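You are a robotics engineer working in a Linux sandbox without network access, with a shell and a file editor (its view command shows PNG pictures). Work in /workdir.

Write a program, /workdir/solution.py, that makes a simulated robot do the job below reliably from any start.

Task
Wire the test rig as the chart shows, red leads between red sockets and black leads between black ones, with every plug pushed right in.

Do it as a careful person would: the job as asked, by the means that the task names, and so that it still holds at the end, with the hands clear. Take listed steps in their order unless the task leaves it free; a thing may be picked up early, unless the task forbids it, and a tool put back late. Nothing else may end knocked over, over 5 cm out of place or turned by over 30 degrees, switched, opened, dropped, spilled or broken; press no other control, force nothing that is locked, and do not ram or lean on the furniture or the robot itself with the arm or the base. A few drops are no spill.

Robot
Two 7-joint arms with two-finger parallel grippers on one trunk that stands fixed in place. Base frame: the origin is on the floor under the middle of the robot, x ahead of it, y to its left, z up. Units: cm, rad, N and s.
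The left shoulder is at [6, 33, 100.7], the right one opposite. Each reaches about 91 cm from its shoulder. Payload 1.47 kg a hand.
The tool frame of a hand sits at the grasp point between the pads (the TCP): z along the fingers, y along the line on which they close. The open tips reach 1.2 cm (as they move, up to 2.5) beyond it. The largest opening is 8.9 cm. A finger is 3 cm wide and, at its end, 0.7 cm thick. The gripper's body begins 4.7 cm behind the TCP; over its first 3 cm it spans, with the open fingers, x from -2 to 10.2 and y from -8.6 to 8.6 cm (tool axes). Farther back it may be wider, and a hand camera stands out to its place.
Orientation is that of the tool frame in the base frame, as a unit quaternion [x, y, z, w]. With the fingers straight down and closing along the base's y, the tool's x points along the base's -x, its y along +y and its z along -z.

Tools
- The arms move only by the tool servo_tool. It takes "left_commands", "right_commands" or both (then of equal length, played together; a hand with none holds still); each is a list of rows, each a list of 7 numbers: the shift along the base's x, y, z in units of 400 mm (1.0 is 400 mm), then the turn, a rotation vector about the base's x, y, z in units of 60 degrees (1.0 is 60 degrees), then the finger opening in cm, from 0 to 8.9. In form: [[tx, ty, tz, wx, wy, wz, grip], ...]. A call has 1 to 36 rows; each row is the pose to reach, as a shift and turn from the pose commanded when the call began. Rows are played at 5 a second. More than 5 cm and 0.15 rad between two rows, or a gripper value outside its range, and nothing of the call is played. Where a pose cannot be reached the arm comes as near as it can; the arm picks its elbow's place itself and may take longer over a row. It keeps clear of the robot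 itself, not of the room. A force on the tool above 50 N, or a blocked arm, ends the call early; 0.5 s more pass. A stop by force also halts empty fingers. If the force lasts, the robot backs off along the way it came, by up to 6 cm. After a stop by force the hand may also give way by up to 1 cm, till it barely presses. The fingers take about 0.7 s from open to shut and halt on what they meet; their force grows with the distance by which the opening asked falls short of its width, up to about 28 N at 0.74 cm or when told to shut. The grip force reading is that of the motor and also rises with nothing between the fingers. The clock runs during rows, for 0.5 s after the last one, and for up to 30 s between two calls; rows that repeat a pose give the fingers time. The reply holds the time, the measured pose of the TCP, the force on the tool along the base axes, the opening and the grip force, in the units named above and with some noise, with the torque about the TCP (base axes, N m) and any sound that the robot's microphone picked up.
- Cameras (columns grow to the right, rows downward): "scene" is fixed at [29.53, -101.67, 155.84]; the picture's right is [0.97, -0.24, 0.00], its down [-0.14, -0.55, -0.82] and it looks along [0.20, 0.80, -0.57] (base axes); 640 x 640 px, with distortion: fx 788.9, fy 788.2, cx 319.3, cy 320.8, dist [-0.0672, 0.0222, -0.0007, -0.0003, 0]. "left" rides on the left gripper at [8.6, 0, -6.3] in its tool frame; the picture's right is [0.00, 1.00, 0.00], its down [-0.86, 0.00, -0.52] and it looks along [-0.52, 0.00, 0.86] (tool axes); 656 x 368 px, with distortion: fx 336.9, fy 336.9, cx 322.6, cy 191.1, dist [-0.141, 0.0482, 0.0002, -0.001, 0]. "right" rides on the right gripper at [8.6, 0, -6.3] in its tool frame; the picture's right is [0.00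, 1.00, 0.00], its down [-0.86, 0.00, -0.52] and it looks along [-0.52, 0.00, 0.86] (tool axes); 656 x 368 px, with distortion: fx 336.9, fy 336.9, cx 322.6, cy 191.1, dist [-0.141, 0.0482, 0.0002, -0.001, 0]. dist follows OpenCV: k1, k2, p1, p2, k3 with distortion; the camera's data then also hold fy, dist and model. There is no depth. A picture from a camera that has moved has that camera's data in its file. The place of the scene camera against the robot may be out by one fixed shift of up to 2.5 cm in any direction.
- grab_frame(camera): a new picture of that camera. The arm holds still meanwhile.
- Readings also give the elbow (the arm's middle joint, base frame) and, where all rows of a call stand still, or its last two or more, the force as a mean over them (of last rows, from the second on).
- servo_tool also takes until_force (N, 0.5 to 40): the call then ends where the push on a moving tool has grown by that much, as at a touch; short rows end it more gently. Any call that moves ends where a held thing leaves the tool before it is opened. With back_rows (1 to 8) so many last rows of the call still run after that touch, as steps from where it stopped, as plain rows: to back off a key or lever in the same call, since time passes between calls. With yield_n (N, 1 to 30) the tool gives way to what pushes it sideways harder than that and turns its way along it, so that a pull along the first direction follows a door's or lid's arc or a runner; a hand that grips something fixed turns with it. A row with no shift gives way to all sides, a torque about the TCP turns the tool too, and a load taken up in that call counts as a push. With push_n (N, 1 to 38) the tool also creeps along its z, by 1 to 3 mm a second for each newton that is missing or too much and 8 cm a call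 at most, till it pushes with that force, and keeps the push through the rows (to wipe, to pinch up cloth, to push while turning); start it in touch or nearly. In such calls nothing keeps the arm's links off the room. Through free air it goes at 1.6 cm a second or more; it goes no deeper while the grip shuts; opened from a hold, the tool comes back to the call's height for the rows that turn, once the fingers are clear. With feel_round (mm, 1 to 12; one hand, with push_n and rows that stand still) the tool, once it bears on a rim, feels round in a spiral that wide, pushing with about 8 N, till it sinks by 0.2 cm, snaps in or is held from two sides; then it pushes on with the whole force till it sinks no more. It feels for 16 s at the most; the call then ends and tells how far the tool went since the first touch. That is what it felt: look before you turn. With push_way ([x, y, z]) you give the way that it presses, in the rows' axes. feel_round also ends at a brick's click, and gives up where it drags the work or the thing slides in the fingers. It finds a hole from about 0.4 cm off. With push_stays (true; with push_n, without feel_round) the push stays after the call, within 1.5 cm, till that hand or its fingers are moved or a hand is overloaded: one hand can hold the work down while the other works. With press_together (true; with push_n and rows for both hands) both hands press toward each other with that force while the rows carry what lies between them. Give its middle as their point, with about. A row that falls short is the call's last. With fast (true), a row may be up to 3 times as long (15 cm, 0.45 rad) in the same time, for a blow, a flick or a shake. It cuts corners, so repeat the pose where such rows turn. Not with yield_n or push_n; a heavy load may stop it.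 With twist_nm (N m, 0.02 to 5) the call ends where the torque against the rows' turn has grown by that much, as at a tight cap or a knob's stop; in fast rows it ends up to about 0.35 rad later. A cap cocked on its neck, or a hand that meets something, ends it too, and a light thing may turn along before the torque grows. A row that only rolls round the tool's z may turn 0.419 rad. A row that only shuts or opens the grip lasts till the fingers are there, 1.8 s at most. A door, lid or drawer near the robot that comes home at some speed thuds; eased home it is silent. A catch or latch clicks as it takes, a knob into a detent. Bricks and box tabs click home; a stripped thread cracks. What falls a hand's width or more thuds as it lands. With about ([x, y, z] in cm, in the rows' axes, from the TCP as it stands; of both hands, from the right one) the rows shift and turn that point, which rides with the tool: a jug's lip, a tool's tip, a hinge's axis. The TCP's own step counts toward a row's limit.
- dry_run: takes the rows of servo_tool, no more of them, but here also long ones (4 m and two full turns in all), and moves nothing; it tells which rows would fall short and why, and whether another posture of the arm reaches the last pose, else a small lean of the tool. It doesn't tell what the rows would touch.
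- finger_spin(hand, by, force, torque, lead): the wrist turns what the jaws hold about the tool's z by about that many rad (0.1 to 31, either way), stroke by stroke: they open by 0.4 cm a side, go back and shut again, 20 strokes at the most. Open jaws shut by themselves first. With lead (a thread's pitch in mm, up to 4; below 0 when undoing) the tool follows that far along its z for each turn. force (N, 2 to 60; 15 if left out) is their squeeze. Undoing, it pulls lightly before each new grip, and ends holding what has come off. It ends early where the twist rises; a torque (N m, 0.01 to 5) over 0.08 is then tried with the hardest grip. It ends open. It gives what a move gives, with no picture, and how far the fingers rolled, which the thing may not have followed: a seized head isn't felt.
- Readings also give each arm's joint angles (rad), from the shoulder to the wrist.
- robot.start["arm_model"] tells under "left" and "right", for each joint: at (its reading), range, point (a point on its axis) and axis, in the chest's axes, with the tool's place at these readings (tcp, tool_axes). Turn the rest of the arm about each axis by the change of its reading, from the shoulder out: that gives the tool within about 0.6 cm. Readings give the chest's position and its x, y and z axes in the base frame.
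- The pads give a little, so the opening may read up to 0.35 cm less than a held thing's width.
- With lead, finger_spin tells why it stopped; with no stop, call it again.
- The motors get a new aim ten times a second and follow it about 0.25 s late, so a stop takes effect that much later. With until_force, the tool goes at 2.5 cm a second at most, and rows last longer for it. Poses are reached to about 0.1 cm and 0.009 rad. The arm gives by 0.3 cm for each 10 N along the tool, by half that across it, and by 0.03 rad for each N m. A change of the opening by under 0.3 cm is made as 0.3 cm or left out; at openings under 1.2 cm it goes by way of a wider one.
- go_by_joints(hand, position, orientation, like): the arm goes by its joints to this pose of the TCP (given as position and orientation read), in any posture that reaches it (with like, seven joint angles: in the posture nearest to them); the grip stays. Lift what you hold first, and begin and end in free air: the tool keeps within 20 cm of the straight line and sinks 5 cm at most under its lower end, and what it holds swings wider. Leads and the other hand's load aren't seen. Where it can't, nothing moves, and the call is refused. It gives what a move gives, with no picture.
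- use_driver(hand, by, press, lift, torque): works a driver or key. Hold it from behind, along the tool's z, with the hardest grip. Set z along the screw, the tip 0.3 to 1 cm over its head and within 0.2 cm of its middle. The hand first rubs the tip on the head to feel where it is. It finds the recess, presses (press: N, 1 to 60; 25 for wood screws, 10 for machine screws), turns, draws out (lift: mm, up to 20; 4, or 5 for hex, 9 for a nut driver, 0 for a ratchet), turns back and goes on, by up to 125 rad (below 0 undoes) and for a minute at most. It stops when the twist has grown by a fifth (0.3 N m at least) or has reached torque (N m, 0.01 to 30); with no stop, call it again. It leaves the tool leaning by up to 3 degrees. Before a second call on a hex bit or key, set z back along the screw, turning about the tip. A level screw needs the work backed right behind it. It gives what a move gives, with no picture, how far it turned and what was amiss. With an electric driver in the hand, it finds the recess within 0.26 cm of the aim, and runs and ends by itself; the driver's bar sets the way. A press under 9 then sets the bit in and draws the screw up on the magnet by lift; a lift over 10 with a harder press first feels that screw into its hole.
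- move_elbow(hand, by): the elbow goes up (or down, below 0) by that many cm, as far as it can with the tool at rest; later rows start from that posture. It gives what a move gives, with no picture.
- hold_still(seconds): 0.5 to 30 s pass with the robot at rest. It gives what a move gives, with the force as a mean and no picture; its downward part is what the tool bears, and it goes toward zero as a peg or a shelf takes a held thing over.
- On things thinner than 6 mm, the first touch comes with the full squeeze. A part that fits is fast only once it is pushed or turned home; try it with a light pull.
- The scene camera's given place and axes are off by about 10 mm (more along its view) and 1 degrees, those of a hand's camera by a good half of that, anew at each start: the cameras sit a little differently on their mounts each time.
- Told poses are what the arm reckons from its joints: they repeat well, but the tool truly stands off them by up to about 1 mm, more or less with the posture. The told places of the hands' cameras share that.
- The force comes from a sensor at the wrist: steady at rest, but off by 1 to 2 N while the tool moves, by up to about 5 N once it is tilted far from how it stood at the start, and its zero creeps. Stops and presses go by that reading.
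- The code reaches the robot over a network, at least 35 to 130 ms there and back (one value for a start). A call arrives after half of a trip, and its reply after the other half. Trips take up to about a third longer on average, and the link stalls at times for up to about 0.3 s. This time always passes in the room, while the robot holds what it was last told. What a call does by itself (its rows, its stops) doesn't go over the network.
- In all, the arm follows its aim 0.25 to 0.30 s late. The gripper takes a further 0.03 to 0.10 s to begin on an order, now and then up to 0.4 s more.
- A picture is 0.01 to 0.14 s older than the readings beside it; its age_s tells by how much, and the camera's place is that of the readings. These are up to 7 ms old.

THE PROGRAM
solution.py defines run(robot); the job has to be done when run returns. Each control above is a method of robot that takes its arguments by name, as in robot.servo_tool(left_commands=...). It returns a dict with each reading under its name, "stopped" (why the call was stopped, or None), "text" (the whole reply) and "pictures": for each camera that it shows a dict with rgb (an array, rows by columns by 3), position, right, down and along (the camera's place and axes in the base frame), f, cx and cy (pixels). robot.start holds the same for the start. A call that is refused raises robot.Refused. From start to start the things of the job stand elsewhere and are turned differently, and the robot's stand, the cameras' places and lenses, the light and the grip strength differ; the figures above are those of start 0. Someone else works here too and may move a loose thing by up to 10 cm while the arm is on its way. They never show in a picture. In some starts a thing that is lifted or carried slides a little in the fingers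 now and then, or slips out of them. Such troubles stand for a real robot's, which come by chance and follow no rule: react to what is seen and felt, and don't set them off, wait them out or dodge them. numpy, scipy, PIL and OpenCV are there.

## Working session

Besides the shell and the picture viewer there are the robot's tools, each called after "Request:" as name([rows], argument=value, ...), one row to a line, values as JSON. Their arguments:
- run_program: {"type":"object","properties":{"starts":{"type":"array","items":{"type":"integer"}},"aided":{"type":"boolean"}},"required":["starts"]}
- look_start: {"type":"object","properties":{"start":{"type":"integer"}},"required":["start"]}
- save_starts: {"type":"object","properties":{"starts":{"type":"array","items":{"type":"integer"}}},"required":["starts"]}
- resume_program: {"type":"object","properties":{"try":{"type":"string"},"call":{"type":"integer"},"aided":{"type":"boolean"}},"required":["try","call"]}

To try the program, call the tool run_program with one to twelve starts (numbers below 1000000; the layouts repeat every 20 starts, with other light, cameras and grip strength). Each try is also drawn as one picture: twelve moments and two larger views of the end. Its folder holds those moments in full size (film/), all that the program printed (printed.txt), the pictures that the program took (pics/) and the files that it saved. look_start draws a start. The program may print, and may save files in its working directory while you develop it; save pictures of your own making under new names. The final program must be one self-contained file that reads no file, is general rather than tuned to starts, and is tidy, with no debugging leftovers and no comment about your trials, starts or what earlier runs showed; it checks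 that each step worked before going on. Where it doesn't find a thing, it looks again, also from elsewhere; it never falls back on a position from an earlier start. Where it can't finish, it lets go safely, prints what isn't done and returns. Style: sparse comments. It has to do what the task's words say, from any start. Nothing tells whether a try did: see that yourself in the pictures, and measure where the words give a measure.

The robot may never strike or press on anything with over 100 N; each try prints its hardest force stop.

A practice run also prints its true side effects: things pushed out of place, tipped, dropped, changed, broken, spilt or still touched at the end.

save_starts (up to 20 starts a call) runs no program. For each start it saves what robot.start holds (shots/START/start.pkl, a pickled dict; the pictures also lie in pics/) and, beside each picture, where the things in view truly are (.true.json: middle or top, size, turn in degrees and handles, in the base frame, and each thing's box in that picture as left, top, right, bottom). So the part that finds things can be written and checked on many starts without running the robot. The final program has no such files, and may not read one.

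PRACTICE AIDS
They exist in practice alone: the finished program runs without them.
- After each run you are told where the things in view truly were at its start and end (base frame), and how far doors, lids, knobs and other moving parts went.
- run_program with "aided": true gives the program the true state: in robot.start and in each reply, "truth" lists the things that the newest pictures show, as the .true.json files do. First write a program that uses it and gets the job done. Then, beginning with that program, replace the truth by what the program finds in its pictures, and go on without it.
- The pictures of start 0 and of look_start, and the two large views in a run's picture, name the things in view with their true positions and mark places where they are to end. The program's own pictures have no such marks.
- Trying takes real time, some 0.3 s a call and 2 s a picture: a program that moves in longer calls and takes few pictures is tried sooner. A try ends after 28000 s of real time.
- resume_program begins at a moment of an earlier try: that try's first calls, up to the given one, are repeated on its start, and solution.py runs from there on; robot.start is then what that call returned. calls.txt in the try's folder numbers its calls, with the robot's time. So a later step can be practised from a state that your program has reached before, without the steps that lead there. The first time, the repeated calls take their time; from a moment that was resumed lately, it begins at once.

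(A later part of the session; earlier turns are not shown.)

```bash
cd /workdir && wc -l src/*.py dev/*.py && cat dev/build.sh dev/devwrap.py && cat src/10_geometry.py src/20_kinematics.py src/30_camera.py
```

```text
    88 src/10_geometry.py
   100 src/20_kinematics.py
    85 src/30_camera.py
   100 src/40_sockets.py
    99 src/50_world.py
   200 src/55_leads.py
   146 src/57_pairing.py
   175 src/60_arm.py
   198 src/70_plan.py
   403 src/80_job.py
    40 dev/base.py
    76 dev/devwrap.py
    25 dev/e1.py
     4 dev/e2.py
    81 dev/e3.py
    14 dev/e4.py
    34 dev/geo.py
    41 dev/kin.py
    37 dev/off.py
    17 dev/sheet.py
    19 dev/t_held.py
    30 dev/t_pair.py
  2012 total
#!/bin/sh
cd /workdir; cat src/*.py dev/devwrap.py > solution.py; python3 -m py_compile solution.py && echo built

# ---- development only
import time as _time, pickle as _pickle, sys as _sys, os as _os, glob as _glob
np.set_printoptions(precision=2, suppress=True, linewidth=220)
class _Log:
    def __init__(s, robot):
        s.r = robot; s.start = robot.start; s.Refused = robot.Refused; s.n = 0; s.t0 = _time.time()
    def __getattr__(s, name):
        f = getattr(s.r, name)
        def g(**k):
            try: r = f(**k)
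            except s.Refused as e:
                print('  # refused', name, e); raise
            s.n += 1
            h = k.get('hand') or k.get('camera') or ('left' if 'left_commands' in k else 'right')
            if name == 'grab_frame':
                fs = sorted(_glob.glob('pics/*.png'))
                print(f'  #{s.n} look {h} {_os.path.basename(fs[-1]) if fs else ""}')
                _Log.pics += 1
            else:
                ex = {a: b for a, b in k.items() if not a.endswith('commands') and a not in ('hand', 'position', 'orientation', 'like', 'push_way')}
                print(f"  #{s.n} {name[:5]} {h} n{len(k.get(h + '_commands', []))} {ex or ''} t{r['time']} real{_time.time() - s.t0:.0f} p{r[h + '_position']} F{r[h + '_contact_force']} w{r[h + '_gripper_width']} q{np.array(r[h + '_joint angles'])}",
                      ('dq %.2f' % np.abs(np.array(k['like']) - r[h + '_joint angles']).max()) if 'like' in k else '', (r['stopped'] or '')[:110],
                      [l for l in r['text'].split('\n') if ':' not in l or l.split(':')[0].startswith(('sound', 'heard', 'feel'))] or '')
            return r
        return g
_Log.pics = 0
def _p(p): return 'None' if p is None else f'{p.colour[0]}{p.centre}{p.axis}{p.score:.2f}'
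def _plan(p): return 'None' if p is None else f'{p.arm.hand} cost {p.cost:.2f} grasp {p.grasp.cost:.2f} style {np.array(p.grasp.style)} yaw {p.yaw:.2f} swing {p.swing}'
def _draw(v, plugs):
    im = v.rgb.copy()
    P = lambda x: np.clip(v.project(np.array(x))[0], -2000, 2000).round().astype(np.int32)
    for k, p in enumerate(plugs):
        if p.cord is not None:
            uv = P(p.cord); uv = uv[uv[:, 0] > -900]
            for q in uv: cv2.circle(im, tuple(q), 1, (0, 255, 255) if p.colour == 'red' else (0, 255, 0), -1)
        a = P([p.centre - p.axis * 1.35, p.centre + p.axis * 1.35, p.tip])
        if (a > -900).all():
            cv2.line(im, tuple(a[0]), tuple(a[1]), (255, 255, 255), 1); cv2.circle(im, tuple(a[2]), 3, (0, 0, 255), 1)
    return im
_seen = [0]
def dev(what, *a):
    if what == 'survey':
        job = a[0]
        print('SURVEY', a[1:], job.world.bench, job.left.mount, job.right.mount)
        _pickle.dump(dict(sockets=job.sockets, wall=job.world.wall, mounts={h: x.mount for h, x in job.arms.items()}), open('state.pkl', 'wb'))
    elif what == 'seen':
        job, views = a; _seen[0] += 1
        print('SEEN', _seen[0], 'views', len(views), 'bench %.2f' % job.world.bench)
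        for L in job.leads.values():
            ends = L.open_ends() + L.loose
            for i, p in enumerate(ends):
                print('     ', i, p.port or '', _p(p), 'mate', ends.index(p.mate) if p.mate in ends else None, '%.1f' % p.surety, 'cord', None if p.cord is None else len(p.cord))
        ims = [_draw(v, job.plugs()) for v in views[-8:]]
        if len(ims) % 2: ims.append(ims[0] * 0)
        cv2.imwrite(f'seen{_seen[0]:02d}.jpg', np.vstack([np.hstack(ims[i:i + 2]) for i in range(0, len(ims), 2)])[:, :, ::-1])
        _pickle.dump(dict(leads={c: (L.loose, L.seated) for c, L in job.leads.items()} and {c: [dict(centre=p.centre, axis=p.axis, port=p.port, score=p.score, cord=p.cord) for p in L.loose + list(L.seated.values())] for c, L in job.leads.items()},
                          q={h: x.q for h, x in job.arms.items()}, parked={h: x.parked for h, x in job.arms.items()}, bench=job.world.bench), open(f'seen{_seen[0]:02d}.pkl', 'wb'))
    elif what == 'arch': print('ARCH', a[0].colour, a[0].port, [(e.port or _p(e), round(v[0], 2)) for e, v in a[2].items()], 'OK' if a[1] in a[2] else 'NOT FOLLOWED')
    elif what == 'near': print('NEAR', _p(a[0]), '->', _p(a[1]))
    elif what == 'plan': print('PLAN', a[1], _p(a[0]), _plan(a[2]))
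    elif what == 'rake': print('RAKE', _p(a[0]), a[1], _plan(a[2]))
    elif what == 'shift': print('SHIFT', _p(a[0]), _plan(a[1]))
    elif what == 'pushed': print('PUSHED %.2f' % a[1], a[2])
    elif what == 'touch': print('TOUCH', bool(a[0]), np.array(a[1:]))
    else: print(what.upper(), *[np.round(x, 2) if isinstance(x, (float, np.ndarray)) else x for x in a])
_run = run
def run(robot):
    out = _sys.stdout
    _sys.stdout = open('log.txt', 'w', buffering=1)
    try:
        _run(_Log(robot))
    finally:
        _sys.stdout = out
        L = open('log.txt').read().splitlines()
        print('snaps', sum(l.startswith('PUSHED') and 'True' in l for l in L), 'troubles', sum(l.startswith(('OUT-', 'LOW-', 'HIGH-')) for l in L), *[l for l in L if l.startswith('Not done')])
import itertools
from collections import namedtuple

import cv2
import numpy as np
from scipy import ndimage
from scipy.optimize import least_squares
from scipy.spatial import cKDTree
from scipy.spatial.transform import Rotation

HANDS = ("left", "right")
COLOURS = ("red", "black")
PORTS = ("OUT", "IN", "LOW", "HIGH", "WOOFER", "TWEETER")
CHART = (("OUT", "IN"), ("LOW", "WOOFER"), ("HIGH", "TWEETER"))
PARTNER = {**dict(CHART), **{b: a for a, b in CHART}}

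BARREL_R, BARREL_L, PIN_R, PIN_L, SLEEVE_L = 0.65, 2.8, 0.2, 1.6, 1.1
SOCKET_R, PAIR_GAP = 0.9, 3.4
FINGER_TIP, FINGER_HALF, WIDE, RELEASE = 2.52, 1.5, 8.9, 1.9

UP = np.array([0.0, 0.0, 1.0])
CAMERA_PLACE = np.array([8.6, 0.0, -6.3])
CAMERA_AXES = np.array([[0.0, -0.8557, -0.5175], [1.0, 0.0, 0.0], [0.0, -0.5175, 0.8557]])


# ---------------------------------------------------------------- geometry

def norm(v):
    return np.linalg.norm(v, axis=-1)


def unit(v):
    v = np.asarray(v, float)
    return v / np.maximum(norm(v), 1e-9)[..., None]


def heading(yaw):
    return np.array([np.cos(yaw), np.sin(yaw), 0.0])


def turn(rotvec):
    return Rotation.from_rotvec(rotvec).as_matrix()


def turn_between(R0, R1):
    """The rotation vector that takes R0 to R1."""
    M = R1 @ np.swapaxes(R0, -1, -2)
    sine = 0.5 * np.stack([M[..., 2, 1] - M[..., 1, 2], M[..., 0, 2] - M[..., 2, 0], M[..., 1, 0] - M[..., 0, 1]], -1)
    angle = np.arctan2(norm(sine), 0.5 * (np.trace(M, axis1=-2, axis2=-1) - 1))
    if np.any(angle > 3.1):
        return Rotation.from_matrix(M).as_rotvec()
    return sine / np.sinc(angle / np.pi)[..., None]


def frame(z, x):
    z = unit(z)
    x = unit(x - z * np.dot(x, z))
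    return np.column_stack([x, np.cross(z, x), z])


def across(axis):
    """Two unit vectors square to each axis."""
    helper = np.where(np.abs(axis[..., 2:]) < 0.9, UP, np.array([1.0, 0.0, 0.0]))
    u = unit(np.cross(axis, helper))
    return u, np.cross(axis, u)


def box_distance(points, low, high):
    d = np.maximum(np.asarray(low) - points, points - np.asarray(high))
    return norm(np.maximum(d, 0)) + np.minimum(d.max(-1), 0)


def segment_distance(points, a, b):
    t = np.clip((points - a) @ (b - a) / max(np.dot(b - a, b - a), 1e-9), 0, 1)
    return norm(points - a - t[..., None] * (b - a))


def interpolate(poses, step=3.0, turn_step=0.1):
    """Evenly spaced poses along a chain of (position, rotation), without the first."""
    out = []
    for (p0, R0), (p1, R1) in zip(poses[:-1], poses[1:]):
        w = turn_between(R0, R1)
        n = int(max(1, np.ceil(norm(p1 - p0) / step), np.ceil(norm(w) / turn_step)))
        f = np.arange(1, n + 1)[:, None] / n
        out += zip(p0 + f * (p1 - p0), turn(f * w) @ R0)
    return out


# ---------------------------------------------------------------- arm model

# Spheres (x, y, z, radius) that wrap the hand, in the tool frame; a finger's y counts from its pad.
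BODY_BALLS = np.array(
    [[0, 0, -15, 4.2], [0, 1.6, -11, 3.4], [0, -1.6, -11, 3.4], [8.8, 0, -7.5, 2.0], [5.6, 0, -10.2, 0.9]]
    + [[0.3, y, -7, 2.5] for y in (-2.5, 0, 2.5)] + [[x, y, -5.5, 0.9] for x in (-1.3, 1.8) for y in (-4, 4)]
    + [[-4.2, y, z, 1.4] for y in (-0.6, 0.6) for z in (-8.7, -10.5)])
FINGER_BALLS = np.array(
    [[0, 4.1, -4.2, 0.9], [0, 3.5, -5.6, 0.9], [0, 0.7, -0.4, 0.7], [0, 0.7, 1.1, 0.7]]
    + [[x, y, z, 0.75] for x in (-0.6, 0.6) for y, z in ((3.0, -3.3), (2.0, -2.6), (1.05, -1.8))]
    + [[x, 0.35, z, 0.35] for x in (-1.15, 1.15) for z in (-0.7, 0.75, FINGER_TIP - 0.35)])
ARM_RADII = np.array([6.5, 6.5, 5.5, 5.5, 5.5, 5.0, 5.0, 5.0, 4.8, 4.4, 4.4, 4.4, 4.4, 4.4])
LINKS = len(ARM_RADII)


def hand_balls(opening):
    finger = FINGER_BALLS + [0, opening / 2, 0, 0]
    return np.r_[BODY_BALLS, finger, finger * [1, -1, 1, 1]]


BALL_RADII = np.r_[ARM_RADII, hand_balls(0)[:, 3]]


class Kinematics:
    def __init__(self, model, chest):
        self.at = np.array(model["at"])
        self.low, self.high = np.array(model["range"]).T
        self.points = np.array(model["point"]) + chest
        self.axes = unit(model["axis"])
        self.tcp = np.array(model["tcp"]) + chest
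        self.tool = frame(np.array(model["tool_axes"][2]), np.array(model["tool_axes"][0]))
        self.skew = np.array([np.cross(np.eye(3), a) for a in self.axes])
        self.shoulder = self.points[0]
        self.sense = np.sign(self.axes[0, 2])

    def forward(self, Q):
        Q = np.atleast_2d(Q) - self.at
        R, t = np.tile(np.eye(3), (len(Q), 1, 1)), np.zeros((len(Q), 3))
        points, axes = np.empty((len(Q), 7, 3)), np.empty((len(Q), 7, 3))
        for i, K in enumerate(self.skew):
            points[:, i], axes[:, i] = R @ self.points[i] + t, R @ self.axes[i]
            angle = Q[:, i, None, None]
            R = R @ (np.eye(3) + np.sin(angle) * K + (1 - np.cos(angle)) * (K @ K))
            t = points[:, i] - R @ self.points[i]
        return R @ self.tcp + t, R @ self.tool, points, axes

    def step(self, Q, p, R, damping=1e-5):
        """The least joint motion toward a pose, as the controller makes it, and the pose error."""
        p0, R0, points, axes = self.forward(Q)
        J = np.concatenate([np.cross(axes, p0[:, None] - points) / 50, axes], 2)
        error = np.c_[(p - p0) / 50, turn_between(R0, R)]
        normal = np.swapaxes(J, 1, 2) @ J + damping * np.eye(6)
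        return (J @ np.linalg.solve(normal, error[..., None]))[..., 0], norm(error)

    def solve(self, seeds, p, R, margin=0.2):
        """Postures that reach the pose, one from each seed, and which of them succeeded."""
        Q = np.array(seeds, float)
        for i in range(45):
            dq, error = self.step(Q, p, R, 1e-2 if i < 12 else 1e-4)
            dq *= np.minimum(1, 0.4 / np.maximum(np.abs(dq).max(1), 1e-9))[:, None]
            Q = np.clip(Q + dq, self.low + margin, self.high - margin)
        return Q, error < 1e-3

    def follow(self, Q, positions, rotations):
        """Joint paths for tool paths, indexed by step and then by candidate."""
        path, ok = [], np.ones(len(Q), bool)
        for p, R in zip(positions, rotations):
            before = Q
            for _ in range(3):
                dq, error = self.step(Q, p, R)
                Q = Q + np.clip(dq, -0.3, 0.3)
            ok &= (error < 5e-3) & (np.abs(Q - before).max(1) < 0.4)
            path.append(Q)
        return np.array(path), ok

    def margin(self, Q):
        """Room to the joint limits and to a stretched elbow."""
        return np.minimum(np.minimum(Q - self.low, self.high - Q).min(-1), Q[..., 3] - 0.6)

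    def seeds(self, p):
        yaw = np.arctan2(p[1] - self.shoulder[1], p[0] - self.shoulder[0])
        wrists = [(0, 0.8, 0), (0, 0.8, 2), (0, 0.8, -2), (0, -0.8, 0), (2, 1, -2), (-2, 1, 2)]
        mirror = np.array([self.sense, 1, self.sense, 1, self.sense, 1, self.sense])
        return mirror * np.array([[yaw + swing, lean, -0.8 * swing, 2.0, *wrist] for wrist in wrists
                                  for swing, lean in ((0, 0.3), (0.7, 0.7), (-0.7, 0.7), (1.3, 0.5), (-1.3, 0.5))])

    def balls(self, Q, opening):
        """Centres of the spheres (BALL_RADII) that wrap the arm and the hand."""
        p, R, points, axes = self.forward(Q)
        upper, elbow, wrist = points[:, 2], points[:, 3], points[:, 4]
        fore, neck = axes[:, 4] * self.sense, p - 24.7 * R[:, :, 2]
        arm = [0.5 * (upper + self.shoulder), 0.8 * upper + 0.2 * self.shoulder,
               elbow + 7.5 * axes[:, 3], elbow - 3 * axes[:, 3],
               wrist - 28 * fore + 5 * axes[:, 3], wrist - 26 * fore, wrist - 20 * fore, wrist - 14 * fore,
               wrist - 7 * fore, wrist, wrist + 4 * axes[:, 5], wrist - 4 * axes[:, 5],
               neck, neck + 5 * R[:, :, 2]]
        hand = p[:, None] + hand_balls(opening)[:, :3] @ np.swapaxes(R, 1, 2)
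        return np.concatenate([np.stack(arm, 1), hand], 1)


# ---------------------------------------------------------------- pictures

class View:
    """One picture. `mount` is the camera's correction (shift, turn), shared by all its pictures."""

    def __init__(self, picture, mount, hand, opening):
        self.rgb = np.ascontiguousarray(picture["rgb"])
        self.told_p = np.array(picture["position"], float)
        self.told_R = frame(np.array(picture["along"], float), np.array(picture["right"], float))
        self.focal = np.array([picture["f"], picture.get("fy", picture["f"])], float)
        self.centre = np.array([picture["cx"], picture["cy"]], float)
        self.dist = np.array(picture.get("dist", np.zeros(5)), float)
        self.mount, self.hand = mount, hand
        self.place(mount)
        self.free = 1 - self.finger_mask(opening).astype(np.float32)

    def finger_mask(self, opening):
        mask = np.zeros(self.rgb.shape[:2], np.uint8)
        tip = FINGER_TIP - 1.3 * (opening / WIDE) ** 3
        sections = ((tip + 0.15, 0.8), (tip - 0.6, 1.4), (tip - 5, 1.9))
        for side in (-1, 1):
            corners = np.array([[x, side * (opening / 2 + y), z] for x in (-1.65, 0, 1.65)
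                                for z, thick in sections for y in (-0.15, thick)])
            uv = self.project((corners - CAMERA_PLACE) @ CAMERA_AXES @ self.told_R.T + self.told_p)[0]
            cv2.fillConvexPoly(mask, cv2.convexHull(uv[uv[:, 0] > -900].astype(np.int32)), 1)
        return mask

    def place(self, mount):
        self.p = self.told_p + self.told_R @ mount[:3]
        self.R = self.told_R @ turn(mount[3:])

    def project(self, points):
        """Pixels and depths; points out of the lens's field land far outside the picture."""
        c = (points - self.p) @ self.R
        depth = np.maximum(c[..., 2], 1e-3)
        x, y = c[..., 0] / depth, c[..., 1] / depth
        r2 = x * x + y * y
        k1, k2, p1, p2, k3 = self.dist
        gain = 1 + r2 * (k1 + r2 * (k2 + r2 * k3))
        uv = np.stack([x * gain + 2 * p1 * x * y + p2 * (r2 + 2 * x * x),
                       y * gain + p1 * (r2 + 2 * y * y) + 2 * p2 * x * y], -1) * self.focal + self.centre
        return np.where((r2 < 2.5)[..., None], uv, -999.0), depth

    def rays(self, uv):
        K = np.array([[self.focal[0], 0, self.centre[0]], [0, self.focal[1], self.centre[1]], [0, 0, 1]])
        xy = cv2.undistortPointsIter(np.asarray(uv, float).reshape(-1, 1, 2), K, self.dist, None, None,
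                                     (cv2.TERM_CRITERIA_COUNT, 20, 0)).reshape(-1, 2)
        return unit(np.c_[xy, np.ones(len(xy))] @ self.R.T)

    def at_height(self, uv, z):
        rays = self.rays(uv)
        return self.p + rays * ((z - self.p[2]) / rays[:, 2:])

    def inside(self, uv, border=2):
        h, w = self.rgb.shape[:2]
        return (uv > border).all(-1) & (uv[..., 0] < w - 1 - border) & (uv[..., 1] < h - 1 - border)

    def sample(self, image, points):
        return lookup(image, self.project(points)[0])


def lookup(image, uv):
    """Bilinear samples of an image; zero outside it."""
    flat = uv.reshape(-1, 2).astype(np.float32)
    width = 1024
    padded = np.zeros((-(-max(len(flat), 1) // width) * width, 2), np.float32)
    padded[:len(flat)] = flat
    out = cv2.remap(image, padded.reshape(-1, width, 2), None, cv2.INTER_LINEAR)
    return out.reshape((-1,) + image.shape[2:])[:len(flat)].reshape(uv.shape[:-1] + image.shape[2:])


def level_grid(x0, x1, y0, y1, z, cell):
    x, y = np.meshgrid(np.arange(x0, x1, cell), np.arange(y0, y1, cell), indexing="ij")
    return np.stack([x, y, np.full(x.shape, float(z))], -1)


def triangulate(origins, rays):
    M = np.eye(3) - rays[:, :, None] * rays[:, None, :]
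    return np.linalg.solve(M.sum(0) + 1e-9 * np.eye(3), (M @ origins[..., None]).sum(0)[:, 0])


def redness(rgb):
    return (rgb[..., 0] - np.maximum(rgb[..., 1], rgb[..., 2])) / (rgb[..., 0] + rgb[..., 1] + 12)
```

```bash
cd /workdir && cat src/40_sockets.py src/50_world.py
```

```text
# ---------------------------------------------------------------- sockets

def fit_disc(view, guess, least=0.6):
    """The pixel at the middle of a socket's disc near `guess`, from its rim; None if unclear."""
    angles = np.linspace(0, 2 * np.pi, 48, endpoint=False)
    spokes = np.c_[np.cos(angles), np.sin(angles), 0 * angles]
    radii = np.arange(0.5, 1.42, 0.02)
    green = np.ascontiguousarray(view.rgb[..., 1]).astype(np.float32)
    centre = np.array(guess, float)
    for _ in range(3):
        uv = view.project(centre + spokes[:, None] * radii[:, None])[0]
        profile = lookup(green, uv)
        slope = ndimage.gaussian_filter1d(profile, 3, axis=1, order=1, mode="nearest")
        peak = slope.argmax(1)
        weight = np.maximum(slope - 0.5 * slope.max(1, keepdims=True), 0)
        weight *= np.abs(np.arange(len(radii)) - peak[:, None]) < 8
        rim = (weight * radii).sum(1) / (weight.sum(1) + 1e-6)
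        rows = np.arange(len(angles))
        inner, outer = profile[rows, np.maximum(peak - 9, 0)], profile[rows, np.minimum(peak + 9, len(radii) - 1)]
        good = view.inside(uv).all(1) & (outer > 1.35 * inner + 6) & (peak > 2) & (peak < len(radii) - 3)
        if good.mean() < least:
            return None
        xy = spokes[good, :2] * rim[good, None]
        fit = least_squares(lambda c: norm(xy - c[:2]) - c[2], [0, 0, SOCKET_R], loss="cauchy", f_scale=0.02)
        centre[:2] += fit.x[:2]
    if (np.abs(fit.fun) < 0.05).sum() < least * len(angles) or abs(fit.x[2] / SOCKET_R - 1) > 0.22:
        return None
    return view.project(centre)[0]


def find_pairs(view, z):
    """Pixels of (red, black) socket pairs, for box tops near height z."""
    cell = 0.12
    grid = level_grid(view.p[0] - 30, view.p[0] + 50, view.p[1] - 45, view.p[1] + 45, z, cell)
    flat = view.sample(view.rgb, grid).astype(np.float32)
    r = np.hypot(*np.mgrid[-11:12, -11:12]) * cell
    pattern = np.clip((r - SOCKET_R) / 0.2 + 0.5, 0, 1).astype(np.float32)
    match = np.pad(cv2.matchTemplate(np.ascontiguousarray(flat[..., 1]), pattern, cv2.TM_CCOEFF_NORMED), 11)
    found = {colour: [] for colour in COLOURS}
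    for i, j in np.argwhere((match > 0.7) & (match == ndimage.maximum_filter(match, 11))):
        patch = flat[i - 11:i + 12, j - 11:j + 12]
        if patch[..., 1].std() < 6:
            continue
        pixel = fit_disc(view, grid[i, j], 0.75)
        if pixel is not None:
            tint = redness(patch[(r > 0.5) & (r < 0.75)].mean(0)) - redness(patch[r > 1.1].mean(0))
            found["red" if tint > 0.17 else "black"].append((pixel, view.at_height(pixel, z)[0]))
    return [np.array([red[0], black[0]]) for red in found["red"] for black in found["black"]
            if abs(norm(red[1] - black[1]) / PAIR_GAP - 1) < 0.2 and unit(red[1] - black[1])[1] > 0.8]


def match_pairs(views, z):
    """Socket pairs seen in at least two views, as (places, sightings), from left to right."""
    groups = []
    for view in views:
        if not hasattr(view, "pairs"):
            view.pairs = find_pairs(view, z)
        for pixels in view.pairs:
            middle = view.at_height(pixels, z).mean(0)
            group = next((g for g in groups if norm(g[0] - middle) < 4.2), None)
            if group is None:
                groups.append((middle, [(view, pixels)]))
            else:
                group[1].append((view, pixels))
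    pairs = []
    for _, seen in groups:
        origins = np.array([view.p for view, _ in seen])
        if norm(origins - origins[0]).max() > 6:
            rays = np.array([view.rays(pixels) for view, pixels in seen])
            places = np.array([triangulate(origins, rays[:, k]) for k in range(2)])
            if abs(places[:, 2].mean() - z) < 5 and abs(norm((places[0] - places[1])[:2]) - PAIR_GAP) < 0.45:
                pairs.append((places, seen))
    return sorted(pairs, key=lambda pair: -pair[0][0, 1])


def adjust(sockets, sightings, mounts):
    """Refine the sockets' places and the hand cameras' mounts together, in place."""
    keys = list(sockets)
    views = list({id(view): view for view, _, _ in sightings}.values())
    seen = [[(keys.index(key), pixel) for v, key, pixel in sightings if v is view] for view in views]
    seen = [(np.array([k for k, _ in s]), np.array([pixel for _, pixel in s])) for s in seen]
    spread = np.tile([0.4, 0.4, 0.5, 0.01, 0.01, 0.01], 2)
    known = np.array([sockets[key] for key in keys])

    def residuals(x):
        places = x[12:].reshape(-1, 3)
        out = [x[:12] / spread * 0.03, (places - known).ravel() * 0.01, (places[::2, 2] - places[1::2, 2])]
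        for view, (index, pixels) in zip(views, seen):
            view.place(x[:6] if view.hand == "left" else x[6:12])
            uv, depth = view.project(places[index])
            out.append(((uv - pixels) * depth[:, None] / view.focal).ravel())
        return np.concatenate(out)

    fit = least_squares(residuals, np.r_[mounts["left"], mounts["right"], known.ravel()],
                        loss="soft_l1", f_scale=0.08, x_scale="jac", max_nfev=40)
    mounts["left"][:], mounts["right"][:] = fit.x[:6], fit.x[6:12]
    sockets.update(zip(keys, fit.x[12:].reshape(-1, 3)))
    return float(np.sqrt(np.mean(residuals(fit.x)[12 + known.size:] ** 2)))


# ---------------------------------------------------------------- obstacles

# Each unit: its ports, its top's extent about them (back, front, left, right) and its height.
UNITS = (((0,), (10.6, 3.4, 14.3, 5.5), 6.4),
         ((1, 2, 3), (8.6, 3.4, 13.3, 13.5), 5.8),
         ((4, 5), (13.6, 3.4, 13.3, 14.6), 7.8))
NOMINAL_BENCH = 74.0


class World:
    def __init__(self, wall):
        self.bench, self.wall = NOMINAL_BENCH, wall
        self.boxes, self.facing, self.plugged = [], {}, []
        self.row, self.chart_x, self.front = 55.0, 200.0, 0.0
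        self.arches = np.zeros((0, 3))

    def set_rig(self, sockets):
        self.boxes, floors = [], []
        for ports, (back, front, left, right), height in UNITS:
            keys = [(PORTS[i], colour) for i in ports for colour in COLOURS]
            places = np.array([sockets[key] for key in keys])
            middle, side = places.mean(0), unit((places[0] - places[-1]) * [1, 1, 0])
            axes = np.column_stack([np.cross(side, UP), side, UP])
            self.boxes.append((middle, axes, np.array([-front, -right, -height]), np.array([back, left, 0.0])))
            self.facing.update({key: np.arctan2(axes[1, 0], axes[0, 0]) for key in keys})
            floors.append(middle[2] - height)
        self.bench = float(np.mean(floors))
        self.row = self.boxes[1][0][0]
        self.chart_x, self.front = self.row + 12, self.row - 21

    def rig_distance(self, points):
        d = np.full(points.shape[:-1], 99.0)
        for middle, axes, low, high in self.boxes:
            d = np.minimum(d, box_distance((points - middle) @ axes, low, high))
        return d

    def distance(self, points):
        """To everything fixed but the bench top."""
        x, y, z = points[..., 0], points[..., 1], points[..., 2]
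        chart = np.maximum(0.9 * (self.chart_x - x) + 0.4 * (z - self.bench), z - self.bench - 32)
        mast = np.hypot(x + 9, y) - 4
        d = np.minimum(np.minimum(self.wall - y, mast), np.minimum(chart, self.rig_distance(points)))
        for place in self.plugged:
            d = np.minimum(d, segment_distance(points, place, place + 4 * UP) - BARREL_R)
        return d

    def cord_distance(self, points):
        """To the cords that stand up from the sockets."""
        rising = [place + z * UP for place in self.plugged for z in (4, 7, 10, 13)]
        if not rising:
            return np.full(points.shape[:-1], 20.0)
        return np.minimum(cKDTree(np.r_[self.arches, rising]).query(points, distance_upper_bound=20)[0], 20)

    def dark_sides(self, view):
        """The pixels that show the black sides of the amplifier and the crossover."""
        mask = np.zeros(view.rgb.shape[:2], np.uint8)
        steps = np.linspace(0, 1, 12)[:, None]
        for middle, axes, low, high in self.boxes[:2]:
            rim = np.array([[low[0], low[1], 0], [low[0], high[1], 0], [high[0], high[1], 0], [high[0], low[1], 0]])
            rim = middle + rim @ axes.T
            for a, b in zip(rim, np.roll(rim, -1, 0)):
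                if np.dot(np.cross(UP, b - a), view.p - a) > -3:
                    top = a + steps * (b - a)
                    uv = view.project(np.array([top, top + low[2] * UP]))[0]
                    for i in range(len(steps) - 1):
                        quad = np.r_[uv[0, i:i + 2], uv[1, i:i + 2][::-1]]
                        if quad.min() > -900:
                            cv2.fillPoly(mask, [quad.round().astype(np.int32)], 1)
        return mask

    def hidden(self, eye, points):
        """Whether a unit stands between the eye and each point."""
        out = np.zeros(points.shape[:-1], bool)
        for middle, axes, low, high in self.boxes:
            o, d = (eye - middle) @ axes, (points - eye) @ axes
            d = np.where(np.abs(d) < 1e-6, 1e-6, d)
            t0, t1 = (low - o) / d, (high - 0.25 - o) / d
            enter = np.minimum(t0, t1).max(-1)
            out |= (enter < np.maximum(t0, t1).min(-1)) & (enter > 0) & (enter < 1)
        return out


def find_wall(views, world, sockets):
    """Where the bench's wood gives way to the wall at its left end."""
    out = sockets["OUT", "red"]
    cell, start = 0.25, out[1] + 8
    grid = level_grid(out[0] - 21, out[0] - 7, start, start + 24, world.bench, cell)
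    edges = []
    for view in views:
        seen = view.sample(view.free, grid) > 0.99
        rgb = view.sample(view.rgb, grid).astype(float) + 8
        warmth = np.ma.median(np.ma.array(np.log(rgb[..., 0] / rgb[..., 2]), mask=~seen), 0).filled(0)
        steps = [(np.median(warmth[i - 10:i]) - np.median(warmth[i:i + 10]) + warmth[i - 1] - warmth[i + 1])
                 * (seen[:, i - 10:i + 10].mean(0).min() > 0.4) for i in range(10, len(warmth) - 10)]
        if max(steps) > 0.15:
            edges.append(start + cell * (10 + int(np.argmax(steps))))
    return float(np.median(edges)) if edges else None
```

```bash
cd /workdir && cat src/55_leads.py src/57_pairing.py
```

```text
# ---------------------------------------------------------------- plugs and leads

LEAD_LENGTH = (36.0, 43.5)


class Plug:
    def __init__(self, colour, centre, axis, score=1.0):
        self.colour, self.centre, self.axis, self.score = colour, centre, axis, score
        self.port, self.mate, self.surety, self.cord = None, None, 0.0, None
        self.failed = []

    @property
    def tail(self):
        return self.centre - self.axis * (BARREL_L / 2 + SLEEVE_L)

    @property
    def tip(self):
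        return self.centre + self.axis * (BARREL_L / 2 + PIN_L)


def disc(radius):
    size = 2 * int(round(radius)) + 1
    return cv2.getStructuringElement(cv2.MORPH_ELLIPSE, (size, size))


def add_maps(view, world):
    """How red, black and golden each pixel is, and where each colour could be told at all."""
    if hasattr(view, "cord_map"):
        return
    rgb = cv2.GaussianBlur(view.rgb.astype(np.float32), (0, 0), 0.7)
    scale = view.scale = view.focal[0] * abs(view.R[2, 2]) ** 0.5 / (view.p[2] - world.bench - 1)
    tint = redness(rgb)
    red = np.clip((tint - np.clip(np.median(tint), 0, 0.12) - 0.08) / 0.24, 0, 1)
    level = np.log(rgb.max(-1) + 10)
    around = cv2.morphologyEx(cv2.GaussianBlur(level, (0, 0), 1), cv2.MORPH_CLOSE, disc(1.5 * scale))
    not_red = 1 - np.clip(2 * red, 0, 1)
    black = np.clip((around - level - 0.15) / 0.6, 0, 1) * not_red
    matt = cv2.morphologyEx(level, cv2.MORPH_OPEN, disc(max(1, 0.17 * scale)))
    solid = np.clip((around - matt - 0.2) / 0.45, 0, 1) * not_red
    yellow = (rgb[..., 1] - rgb[..., 2]) / (rgb[..., 1] + rgb[..., 2] + 16)
    gold = np.clip((yellow - cv2.morphologyEx(yellow, cv2.MORPH_OPEN, disc(0.6 * scale)) - 0.03) / 0.12, 0, 1)
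    lit = np.clip((around - np.percentile(around, 60) + 1.15) / 0.3, 0, 1).astype(np.float32)
    lit = cv2.erode(lit, disc(0.15 * scale))
    view.cord_map = {"red": cv2.GaussianBlur(red, (0, 0), 0.09 * scale),
                     "black": cv2.GaussianBlur(black, (0, 0), 0.09 * scale)}
    view.plug_map = {"red": cv2.GaussianBlur(np.clip(1.3 * red, 0, 1), (0, 0), 0.07 * scale),
                     "black": cv2.GaussianBlur(solid, (0, 0), 0.07 * scale)}
    view.thick_map = {c: cv2.GaussianBlur(view.plug_map[c], (0, 0), 0.45 * scale) for c in COLOURS}
    view.gold_map = cv2.GaussianBlur(gold * not_red, (0, 0), 0.08 * scale)
    clear = 1 - cv2.dilate(world.dark_sides(view), disc(0.2 * scale)).astype(np.float32)
    view.open_map = {"red": view.free, "black": view.free * clear * np.maximum(lit, np.clip(2 * black, 0, 1))}


def visibility(view, world, colour, points):
    return view.sample(view.open_map[colour], points) * ~world.hidden(view.p, points)


def plug_fit(view, colour, centres, axes, band):
    """How well plugs at these poses explain the picture, about 1 at best."""
    ray = unit(centres - view.p)
    slant = np.abs((ray * axes).sum(-1, keepdims=True))
    side = unit(np.cross(ray, axes))
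    along = np.cross(side, ray)
    upright = np.sqrt(1 - np.minimum(slant, 1) ** 2)
    half = BARREL_L / 2 * upright
    end = half + 0.75 * BARREL_R * slant
    one = np.ones_like(half)

    def mean(image, u, w):
        return view.sample(image, centres[:, None] + u[..., None] * along[:, None]
                           + (w * one)[..., None] * side[:, None]).mean(1)

    image = view.plug_map[colour]
    flank_u, flank_w = half * np.repeat([-0.85, -0.4, 0, 0.4, 0.85], 2), np.tile([-1, 1], 5)
    flanks = mean(image, flank_u, flank_w * (BARREL_R - band)) - mean(image, flank_u, flank_w * (BARREL_R + band))
    nose_w, back_w = np.array([-0.4, 0.4]), np.array([-0.5, 0.5])
    nose = mean(image, np.tile(end - band, 2), nose_w) - mean(image, np.tile(end + band, 2), nose_w * 1.15)
    back = mean(image, np.tile(band - end, 2), back_w) - mean(image, np.tile(-end - band, 2), back_w * 1.2)
    sleeve = mean(image, -half - upright * np.array([0.5, 1.0, 1.5]), np.zeros(3))
    pin_u = half + upright * np.array([0.5, 0.8, 1.1, 1.4])
    pin = mean(view.gold_map, pin_u, np.zeros(4)) - 0.4 * mean(image, pin_u, np.zeros(4))
    return 0.45 * flanks + 0.15 * nose + 0.1 * back + 0.12 * sleeve + 0.25 * pin


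def fit_plug(views, world, colour, centre, axis=None, reach=0.5):
    """The plug that best explains the views near a place; None if too few of them see it."""
    ring = centre + np.r_[np.zeros((1, 3)), 1.2 * np.eye(3)[:2], -1.2 * np.eye(3)[:2]]
    weights = np.array([visibility(view, world, colour, ring).mean() ** 2 * view.scale ** 0.5 for view in views])
    order = [i for i in np.argsort(-weights)[:5] if weights[i] > 0.3 * views[i].scale ** 0.5]
    if len(order) < 2:
        return None
    random = np.random.default_rng(1)

    def score(C, A, band):
        fits = np.array([plug_fit(views[i], colour, C, A, band) for i in order])
        sunk = np.maximum(world.bench + 0.5 - C[:, 2] + 1.2 * np.abs(A[:, 2]), 0)
        return weights[order] @ fits / weights[order].sum() - 0.3 * sunk - 0.02 * np.abs(A[:, 2])

    count = 700
    C = centre + random.normal(size=(count, 3)) * reach * [0.6, 0.6, 0.5]
    A = unit(random.normal(size=(count, 3)) * [1, 1, 0.6] if axis is None
             else axis + 0.25 * random.normal(size=(count, 3)))
    for spread, band in ((0.3, 0.3), (0.22, 0.28), (0.16, 0.25), (0.12, 0.22), (0.08, 0.2), (0.05, 0.2), (0.035, 0.2)):
        best = np.argsort(-score(C, A, band))[:24 if spread > 0.1 else 10]
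        pick = np.r_[best, random.choice(best, 240)]
        noise = random.normal(size=(2, len(pick), 3)) * (np.arange(len(pick)) >= len(best))[:, None]
        C, A = C[pick] + spread * noise[0], unit(A[pick] + 0.7 * spread * noise[1])
    scores = score(C, A, 0.2)
    best = np.argsort(-scores)[:20]
    best = best[A[best] @ A[best[0]] > 0.9]
    return Plug(colour, C[best].mean(0), unit(A[best].mean(0)), float(scores.max()))


def find_plugs(views, world, sockets, colour):
    """Loose plugs of one colour, the clearest first."""
    row = np.array(list(sockets.values()))
    heights = world.bench + np.arange(0.6, 16, 0.3)
    seeds = []
    for view in views:
        add_maps(view, world)
    for view in views:
        thick = view.thick_map[colour] * view.open_map[colour]
        peaks = np.argwhere((thick > 0.52) & (thick == ndimage.maximum_filter(thick, int(1.5 * view.scale))))
        if not len(peaks):
            continue
        rays = view.rays(peaks[:, ::-1])
        rays = rays[rays[:, 2] < -0.4]
        points = view.p + rays[:, None] * ((heights - view.p[2]) / rays[:, 2:])[..., None]
        others = [v for v in views if v is not view]
        seen = np.array([visibility(v, world, colour, points) for v in others])
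        value = np.array([v.sample(v.thick_map[colour], points) for v in others])
        agree = (seen * value).sum(0) / (seen.sum(0) + 0.25) - 0.004 * (heights - world.bench)
        agree[(world.rig_distance(points) < 0.35) | (points[..., 1] > world.wall - 1)
              | (points[..., 0] > world.chart_x - 2) | (points[..., 1] < row[:, 1].min() - 16)] = 0
        seeds += [(agree[i].max(), points[i, agree[i].argmax()]) for i in range(len(points))]
    tried, plugs = [], []
    for strength, place in sorted(seeds, key=lambda seed: -seed[0]):
        near_socket = (norm((row - place)[:, :2]) < 1.1) & (place[2] - row[:, 2] < 0.5)
        seated = any(segment_distance(place, s, s + 3.5 * UP) < 1.3 for s in world.plugged)
        if strength < 0.42 or near_socket.any() or seated or any(norm(place - p) < 1.1 for p in tried):
            continue
        tried.append(place)
        plug = fit_plug(views, world, colour, place)
        if plug and plug.score > 0.5 and not any(norm(plug.centre - s - 1.4 * UP) < 1.3 for s in world.plugged):
            plugs.append(plug)
    kept = []
    for plug in sorted(plugs, key=lambda p: -p.score):
        if all(segment_distance(plug.centre, k.tail, k.tip) > 1.05 for k in kept):
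            kept.append(plug)
    return kept


def trace(views, world, start, ends, width=160):
    """Follow the cord from a plug. Returns the best (score, path) to each end reached, and the best open path."""
    step, colour = 0.8, start.colour
    cone = np.array([(0, 0)] + [(a, b + a * 9) for a in (0.11, 0.25, 0.45)
                                for b in np.arange(8) * np.pi / 4])
    bend, spin = cone.T
    paths, heads, totals = start.tail[None, None], -start.axis[None], np.zeros(1)
    arrivals, open_best = {}, (-np.inf, None)
    for n in range(1, int(LEAD_LENGTH[1] / step) + 1):
        u, v = across(heads)
        ways = (heads[:, None] * np.cos(bend)[:, None] + np.sin(bend)[:, None]
                * (u[:, None] * np.cos(spin)[:, None] + v[:, None] * np.sin(spin)[:, None]))
        points = paths[:, -1, None] + step * ways
        seen = np.array([visibility(view, world, colour, points) for view in views])
        value = np.array([view.sample(view.cord_map[colour], points) for view in views])
        gain = ((seen * value).sum(0) + 0.1) / (seen.sum(0) + 0.3) - 0.45
        buried = np.maximum(0.12 - np.minimum(points[..., 2] - world.bench + 3 * (points[..., 0] < world.front),
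                                              world.rig_distance(points)), 0)
        score = totals[:, None] + gain - 1.6 * bend ** 2 - 2 * buried
        order = np.argsort(-score.ravel())[:8 * width]
        parent, child = np.divmod(order, len(cone))
        points, ways, score = points[parent, child], ways[parent, child], score[parent, child]
        if n > 4:
            earlier = paths[parent, :-3]
            gaps = norm(earlier - points[:, None])
            nearest = gaps.argmin(1)
            tangent = unit(paths[parent, nearest + 1] - paths[parent, nearest])
            score = score - 0.9 * (gaps.min(1) < 0.55) * (np.abs((tangent * ways).sum(1)) > 0.85)
        order = np.argsort(-score)
        cells = np.c_[np.round(points[order] / [0.25, 0.25, 0.35]), np.round(ways[order] * 2.5)]
        order = order[np.sort(np.unique(cells, axis=0, return_index=True)[1])]
        # No one place may fill the beam, or a fork's other branch is lost.
        zone = np.unique(np.round(points[order] / 2.0), axis=0, return_inverse=True)[1].ravel()
        rank = np.array([np.cumsum(zone == z) * (zone == z) for z in range(zone.max() + 1)]).sum(0)
        order = order[rank <= 28][:width]
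        paths = np.concatenate([paths[parent[order]], points[order, None]], 1)
        heads, totals = ways[order], score[order]
        if totals[0] > open_best[0]:
            open_best = (totals[0], paths[0])
        if n * step >= LEAD_LENGTH[0]:
            for end in ends:
                miss = norm(paths[:, -1] - end.tail)
                fit = np.where((miss < 1.1) & (heads @ end.axis > 0.5), totals / n - 0.02 * miss, -np.inf)
                if fit.max() > arrivals.get(end, (-np.inf,))[0]:
                    arrivals[end] = (float(fit.max()), paths[fit.argmax()])
    return arrivals, open_best[1]


def support(views, world, colour, path):
    """The share of a cord's path that the views bear out, of what they can see of it."""
    seen = np.array([visibility(view, world, colour, path) for view in views])
    value = np.array([view.sample(view.cord_map[colour], path) for view in views])
    clear = seen.sum(0) > 1.5
    return float(np.mean((seen * value).sum(0)[clear] / seen.sum(0)[clear] > 0.3)) if clear.sum() > 3 else 1.0


def best_pairs(ends, weights):
    """The pairing of some of the ends with the greatest total weight."""
    if len(ends) < 2:
        return 0.0, []
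    first, rest = ends[0], ends[1:]
    best = best_pairs(rest, weights)
    for other in rest:
        weight = weights.get(frozenset((first, other)), 0)
        if weight > 0:
            total, pairs = best_pairs([end for end in rest if end is not other], weights)
            if total + weight > best[0]:
                best = (total + weight, pairs + [(first, other)])
    return best


class Leads:
    """What is known of the plugs of one colour, and of which two share a cord."""

    def __init__(self, colour, world, sockets):
        self.colour, self.world, self.sockets = colour, world, sockets
        self.loose, self.seated = [], {}

    def open_ends(self):
        return [plug for port, plug in self.seated.items() if PARTNER[port] not in self.seated]

    def seat(self, plug, port):
        self.loose.remove(plug)
        place = self.sockets[port, self.colour]
        plug.centre, plug.axis, plug.port, plug.cord = place + BARREL_L / 2 * UP, -UP, port, None
        self.seated[port] = plug
        self.world.plugged.append(place)

    def update(self, views):
        found = find_plugs(views, self.world, self.sockets, self.colour)
        found = [plug for plug in found if plug.score > 0.55][:9 - len(self.seated)]
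        plugs, fresh = [], []
        for old in self.loose:
            same = [new for new in found if norm(new.centre - old.centre) < 1.2 and new.axis @ old.axis > 0.85]
            sight = sum(visibility(view, self.world, self.colour, np.array([old.tail, old.tip])).min() > 0.9
                        and norm(view.p - old.centre) < 46 for view in views)
            if same:
                found.remove(same[0])
                if sight >= 2 or same[0].score > old.score:
                    old.centre, old.axis, old.score = same[0].centre, same[0].axis, same[0].score
            if same or sight < 2:
                plugs.append(old)
        fresh = found
        self.loose = sorted(plugs + fresh, key=lambda plug: -plug.score)[:9 - len(self.seated)]
        self.pair(views, fresh)

    def pair(self, views, fresh):
        ends = self.open_ends() + self.loose
        weights, cords = {}, {}
        for a, b in itertools.combinations(ends, 2):
            gap = norm(a.tail - b.tail)
            if gap < LEAD_LENGTH[1] and not (a.port and b.port):
                weight = sum(np.clip((plug.score - 0.65) * 5, -0.6, 0.4) for plug in (a, b))
                weight += 0.8 * (gap < 6.5 and a.axis @ b.axis > 0.8) + 0.5 * (a.mate is b) * min(a.surety, 4)
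                weights[frozenset((a, b))] = weight + 0.6 * (b in fresh and a.mate is not None and a.mate not in ends)
        for plug in ends:
            if plug.cord is not None and plug.mate in ends and support(views, self.world, self.colour, plug.cord) > 0.8:
                continue
            if sum(visibility(view, self.world, self.colour, plug.tail[None])[0] for view in views) < 1.5:
                continue
            arrivals, cords[plug] = trace(views, self.world, plug, [end for end in ends if end is not plug])
            for end, (fit, path) in arrivals.items():
                if fit > 0.12 and frozenset((plug, end)) in weights:
                    weights[frozenset((plug, end))] += 1.5 + 3 * fit
                    cords[plug, end] = path
        total, pairs = best_pairs(ends, weights)
        for plug in ends:
            plug.mate, plug.surety, plug.cord = None, 0.0, cords.get(plug, plug.cord)
        for a, b in pairs:
            a.mate, b.mate = b, a
            a.surety = b.surety = total - best_pairs(ends, {**weights, frozenset((a, b)): 0})[0]
            for one, other in ((a, b), (b, a)):
                if (one, other) in cords:
                    one.cord, other.cord = cords[one, other], cords[one, other][::-1]
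        self.loose = [plug for plug in self.loose if plug.mate is not None or plug.score > 0.66]


# ---------------------------------------------------------------- the held plug

def fit_held(view, pose, centre, axis):
    """The held plug's centre and axis in the tool frame, from the edges seen between the fingers.

    Its distance from the camera can't be seen and is kept. Also returns how clear the edges were.
    """
    p, R = pose
    image = np.log(cv2.GaussianBlur(view.rgb.astype(np.float32), (0, 0), 0.6) + 12)
    eye, side = (view.p - p) @ R, np.array([0.0, 1.0, 0.0])
    tip = centre + axis * (BARREL_L / 2 + PIN_L)
    ray = unit(tip - eye)
    down = np.cross(ray, side)

    def edges(shift, tilt, lateral):
        a = turn(tilt[:, None] * side) @ axis
        c = tip + shift[:, None] * down + lateral[:, None] * side - a * (BARREL_L / 2 + PIN_L)
        near = np.cross(a, side)

        def contrast(along, rims, across_way):
            """Rims are (toward the camera, sideways); across_way is (down, sideways) for each."""
            rims, across_way = np.array(rims), np.array(across_way)
            points = (c + along * a)[:, None] + rims[:, :1] * near[:, None] + rims[:, 1:] * side
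            gap = 0.045 * (across_way[:, :1] * down + across_way[:, 1:] * side)
            step = view.sample(image, p + (points + gap) @ R.T) - view.sample(image, p + (points - gap) @ R.T)
            return step.mean(1)

        def arc(radius, angles):
            return ([[radius * np.cos(t), radius * np.sin(t)] for t in angles],
                    [[np.cos(t), 0.85 * np.sin(t)] for t in angles])

        front = contrast(BARREL_L / 2, *arc(BARREL_R, (-0.9, -0.7, -0.5, 0.5, 0.7, 0.9)))
        rear = contrast(-BARREL_L / 2, *arc(BARREL_R, (-0.7, -0.45, -0.2, 0, 0.2, 0.45, 0.7)))
        pin = contrast(BARREL_L / 2 + PIN_L - 0.1, *arc(PIN_R - 0.03, (-1.5, -0.9, -0.3, 0.3, 0.9, 1.5)))
        clear = np.sqrt(np.maximum(np.c_[front[:, 1:].mean(1), -rear[:, 0], pin[:, 2]], 0))
        return clear.sum(1) - 1.0 * tilt ** 2 - 0.15 * shift ** 2 - 2 * lateral ** 2, c, a, clear

    best = np.zeros(3)
    for spans, counts in (((0.9, 0.36, 0.12), (61, 25, 3)), ((0.05, 0.04, 0.08), (9, 9, 9))):
        grid = np.meshgrid(*[middle + np.linspace(-s, s, n) for middle, s, n in zip(best, spans, counts)])
        grid = np.array([g.ravel() for g in grid])
        score, centres, axes, clear = edges(*grid)
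        i = int(score.argmax())
        best = grid[:, i]
    return centres[i], axes[i], clear[i]


def find_hole(view, socket, reach=0.6):
    """The socket's hole, a dark spot in a bright ring, near where it should be; and how clear it is."""
    level = np.log(view.rgb[..., 1].astype(np.float32) + 12)
    grid = level_grid(-reach, reach, -reach, reach, 0, 0.025).reshape(-1, 3) + socket
    spokes = np.array([heading(t) for t in np.arange(12) * np.pi / 6])
    hole, ring, cap = (view.sample(level, grid[:, None] + r * spokes) for r in (0.1, 0.28, 0.48))
    score = np.sort(ring - 0.7 * hole - 0.3 * cap, 1)[:, :9].mean(1)
    return grid[score.argmax()], float(score.max())
```

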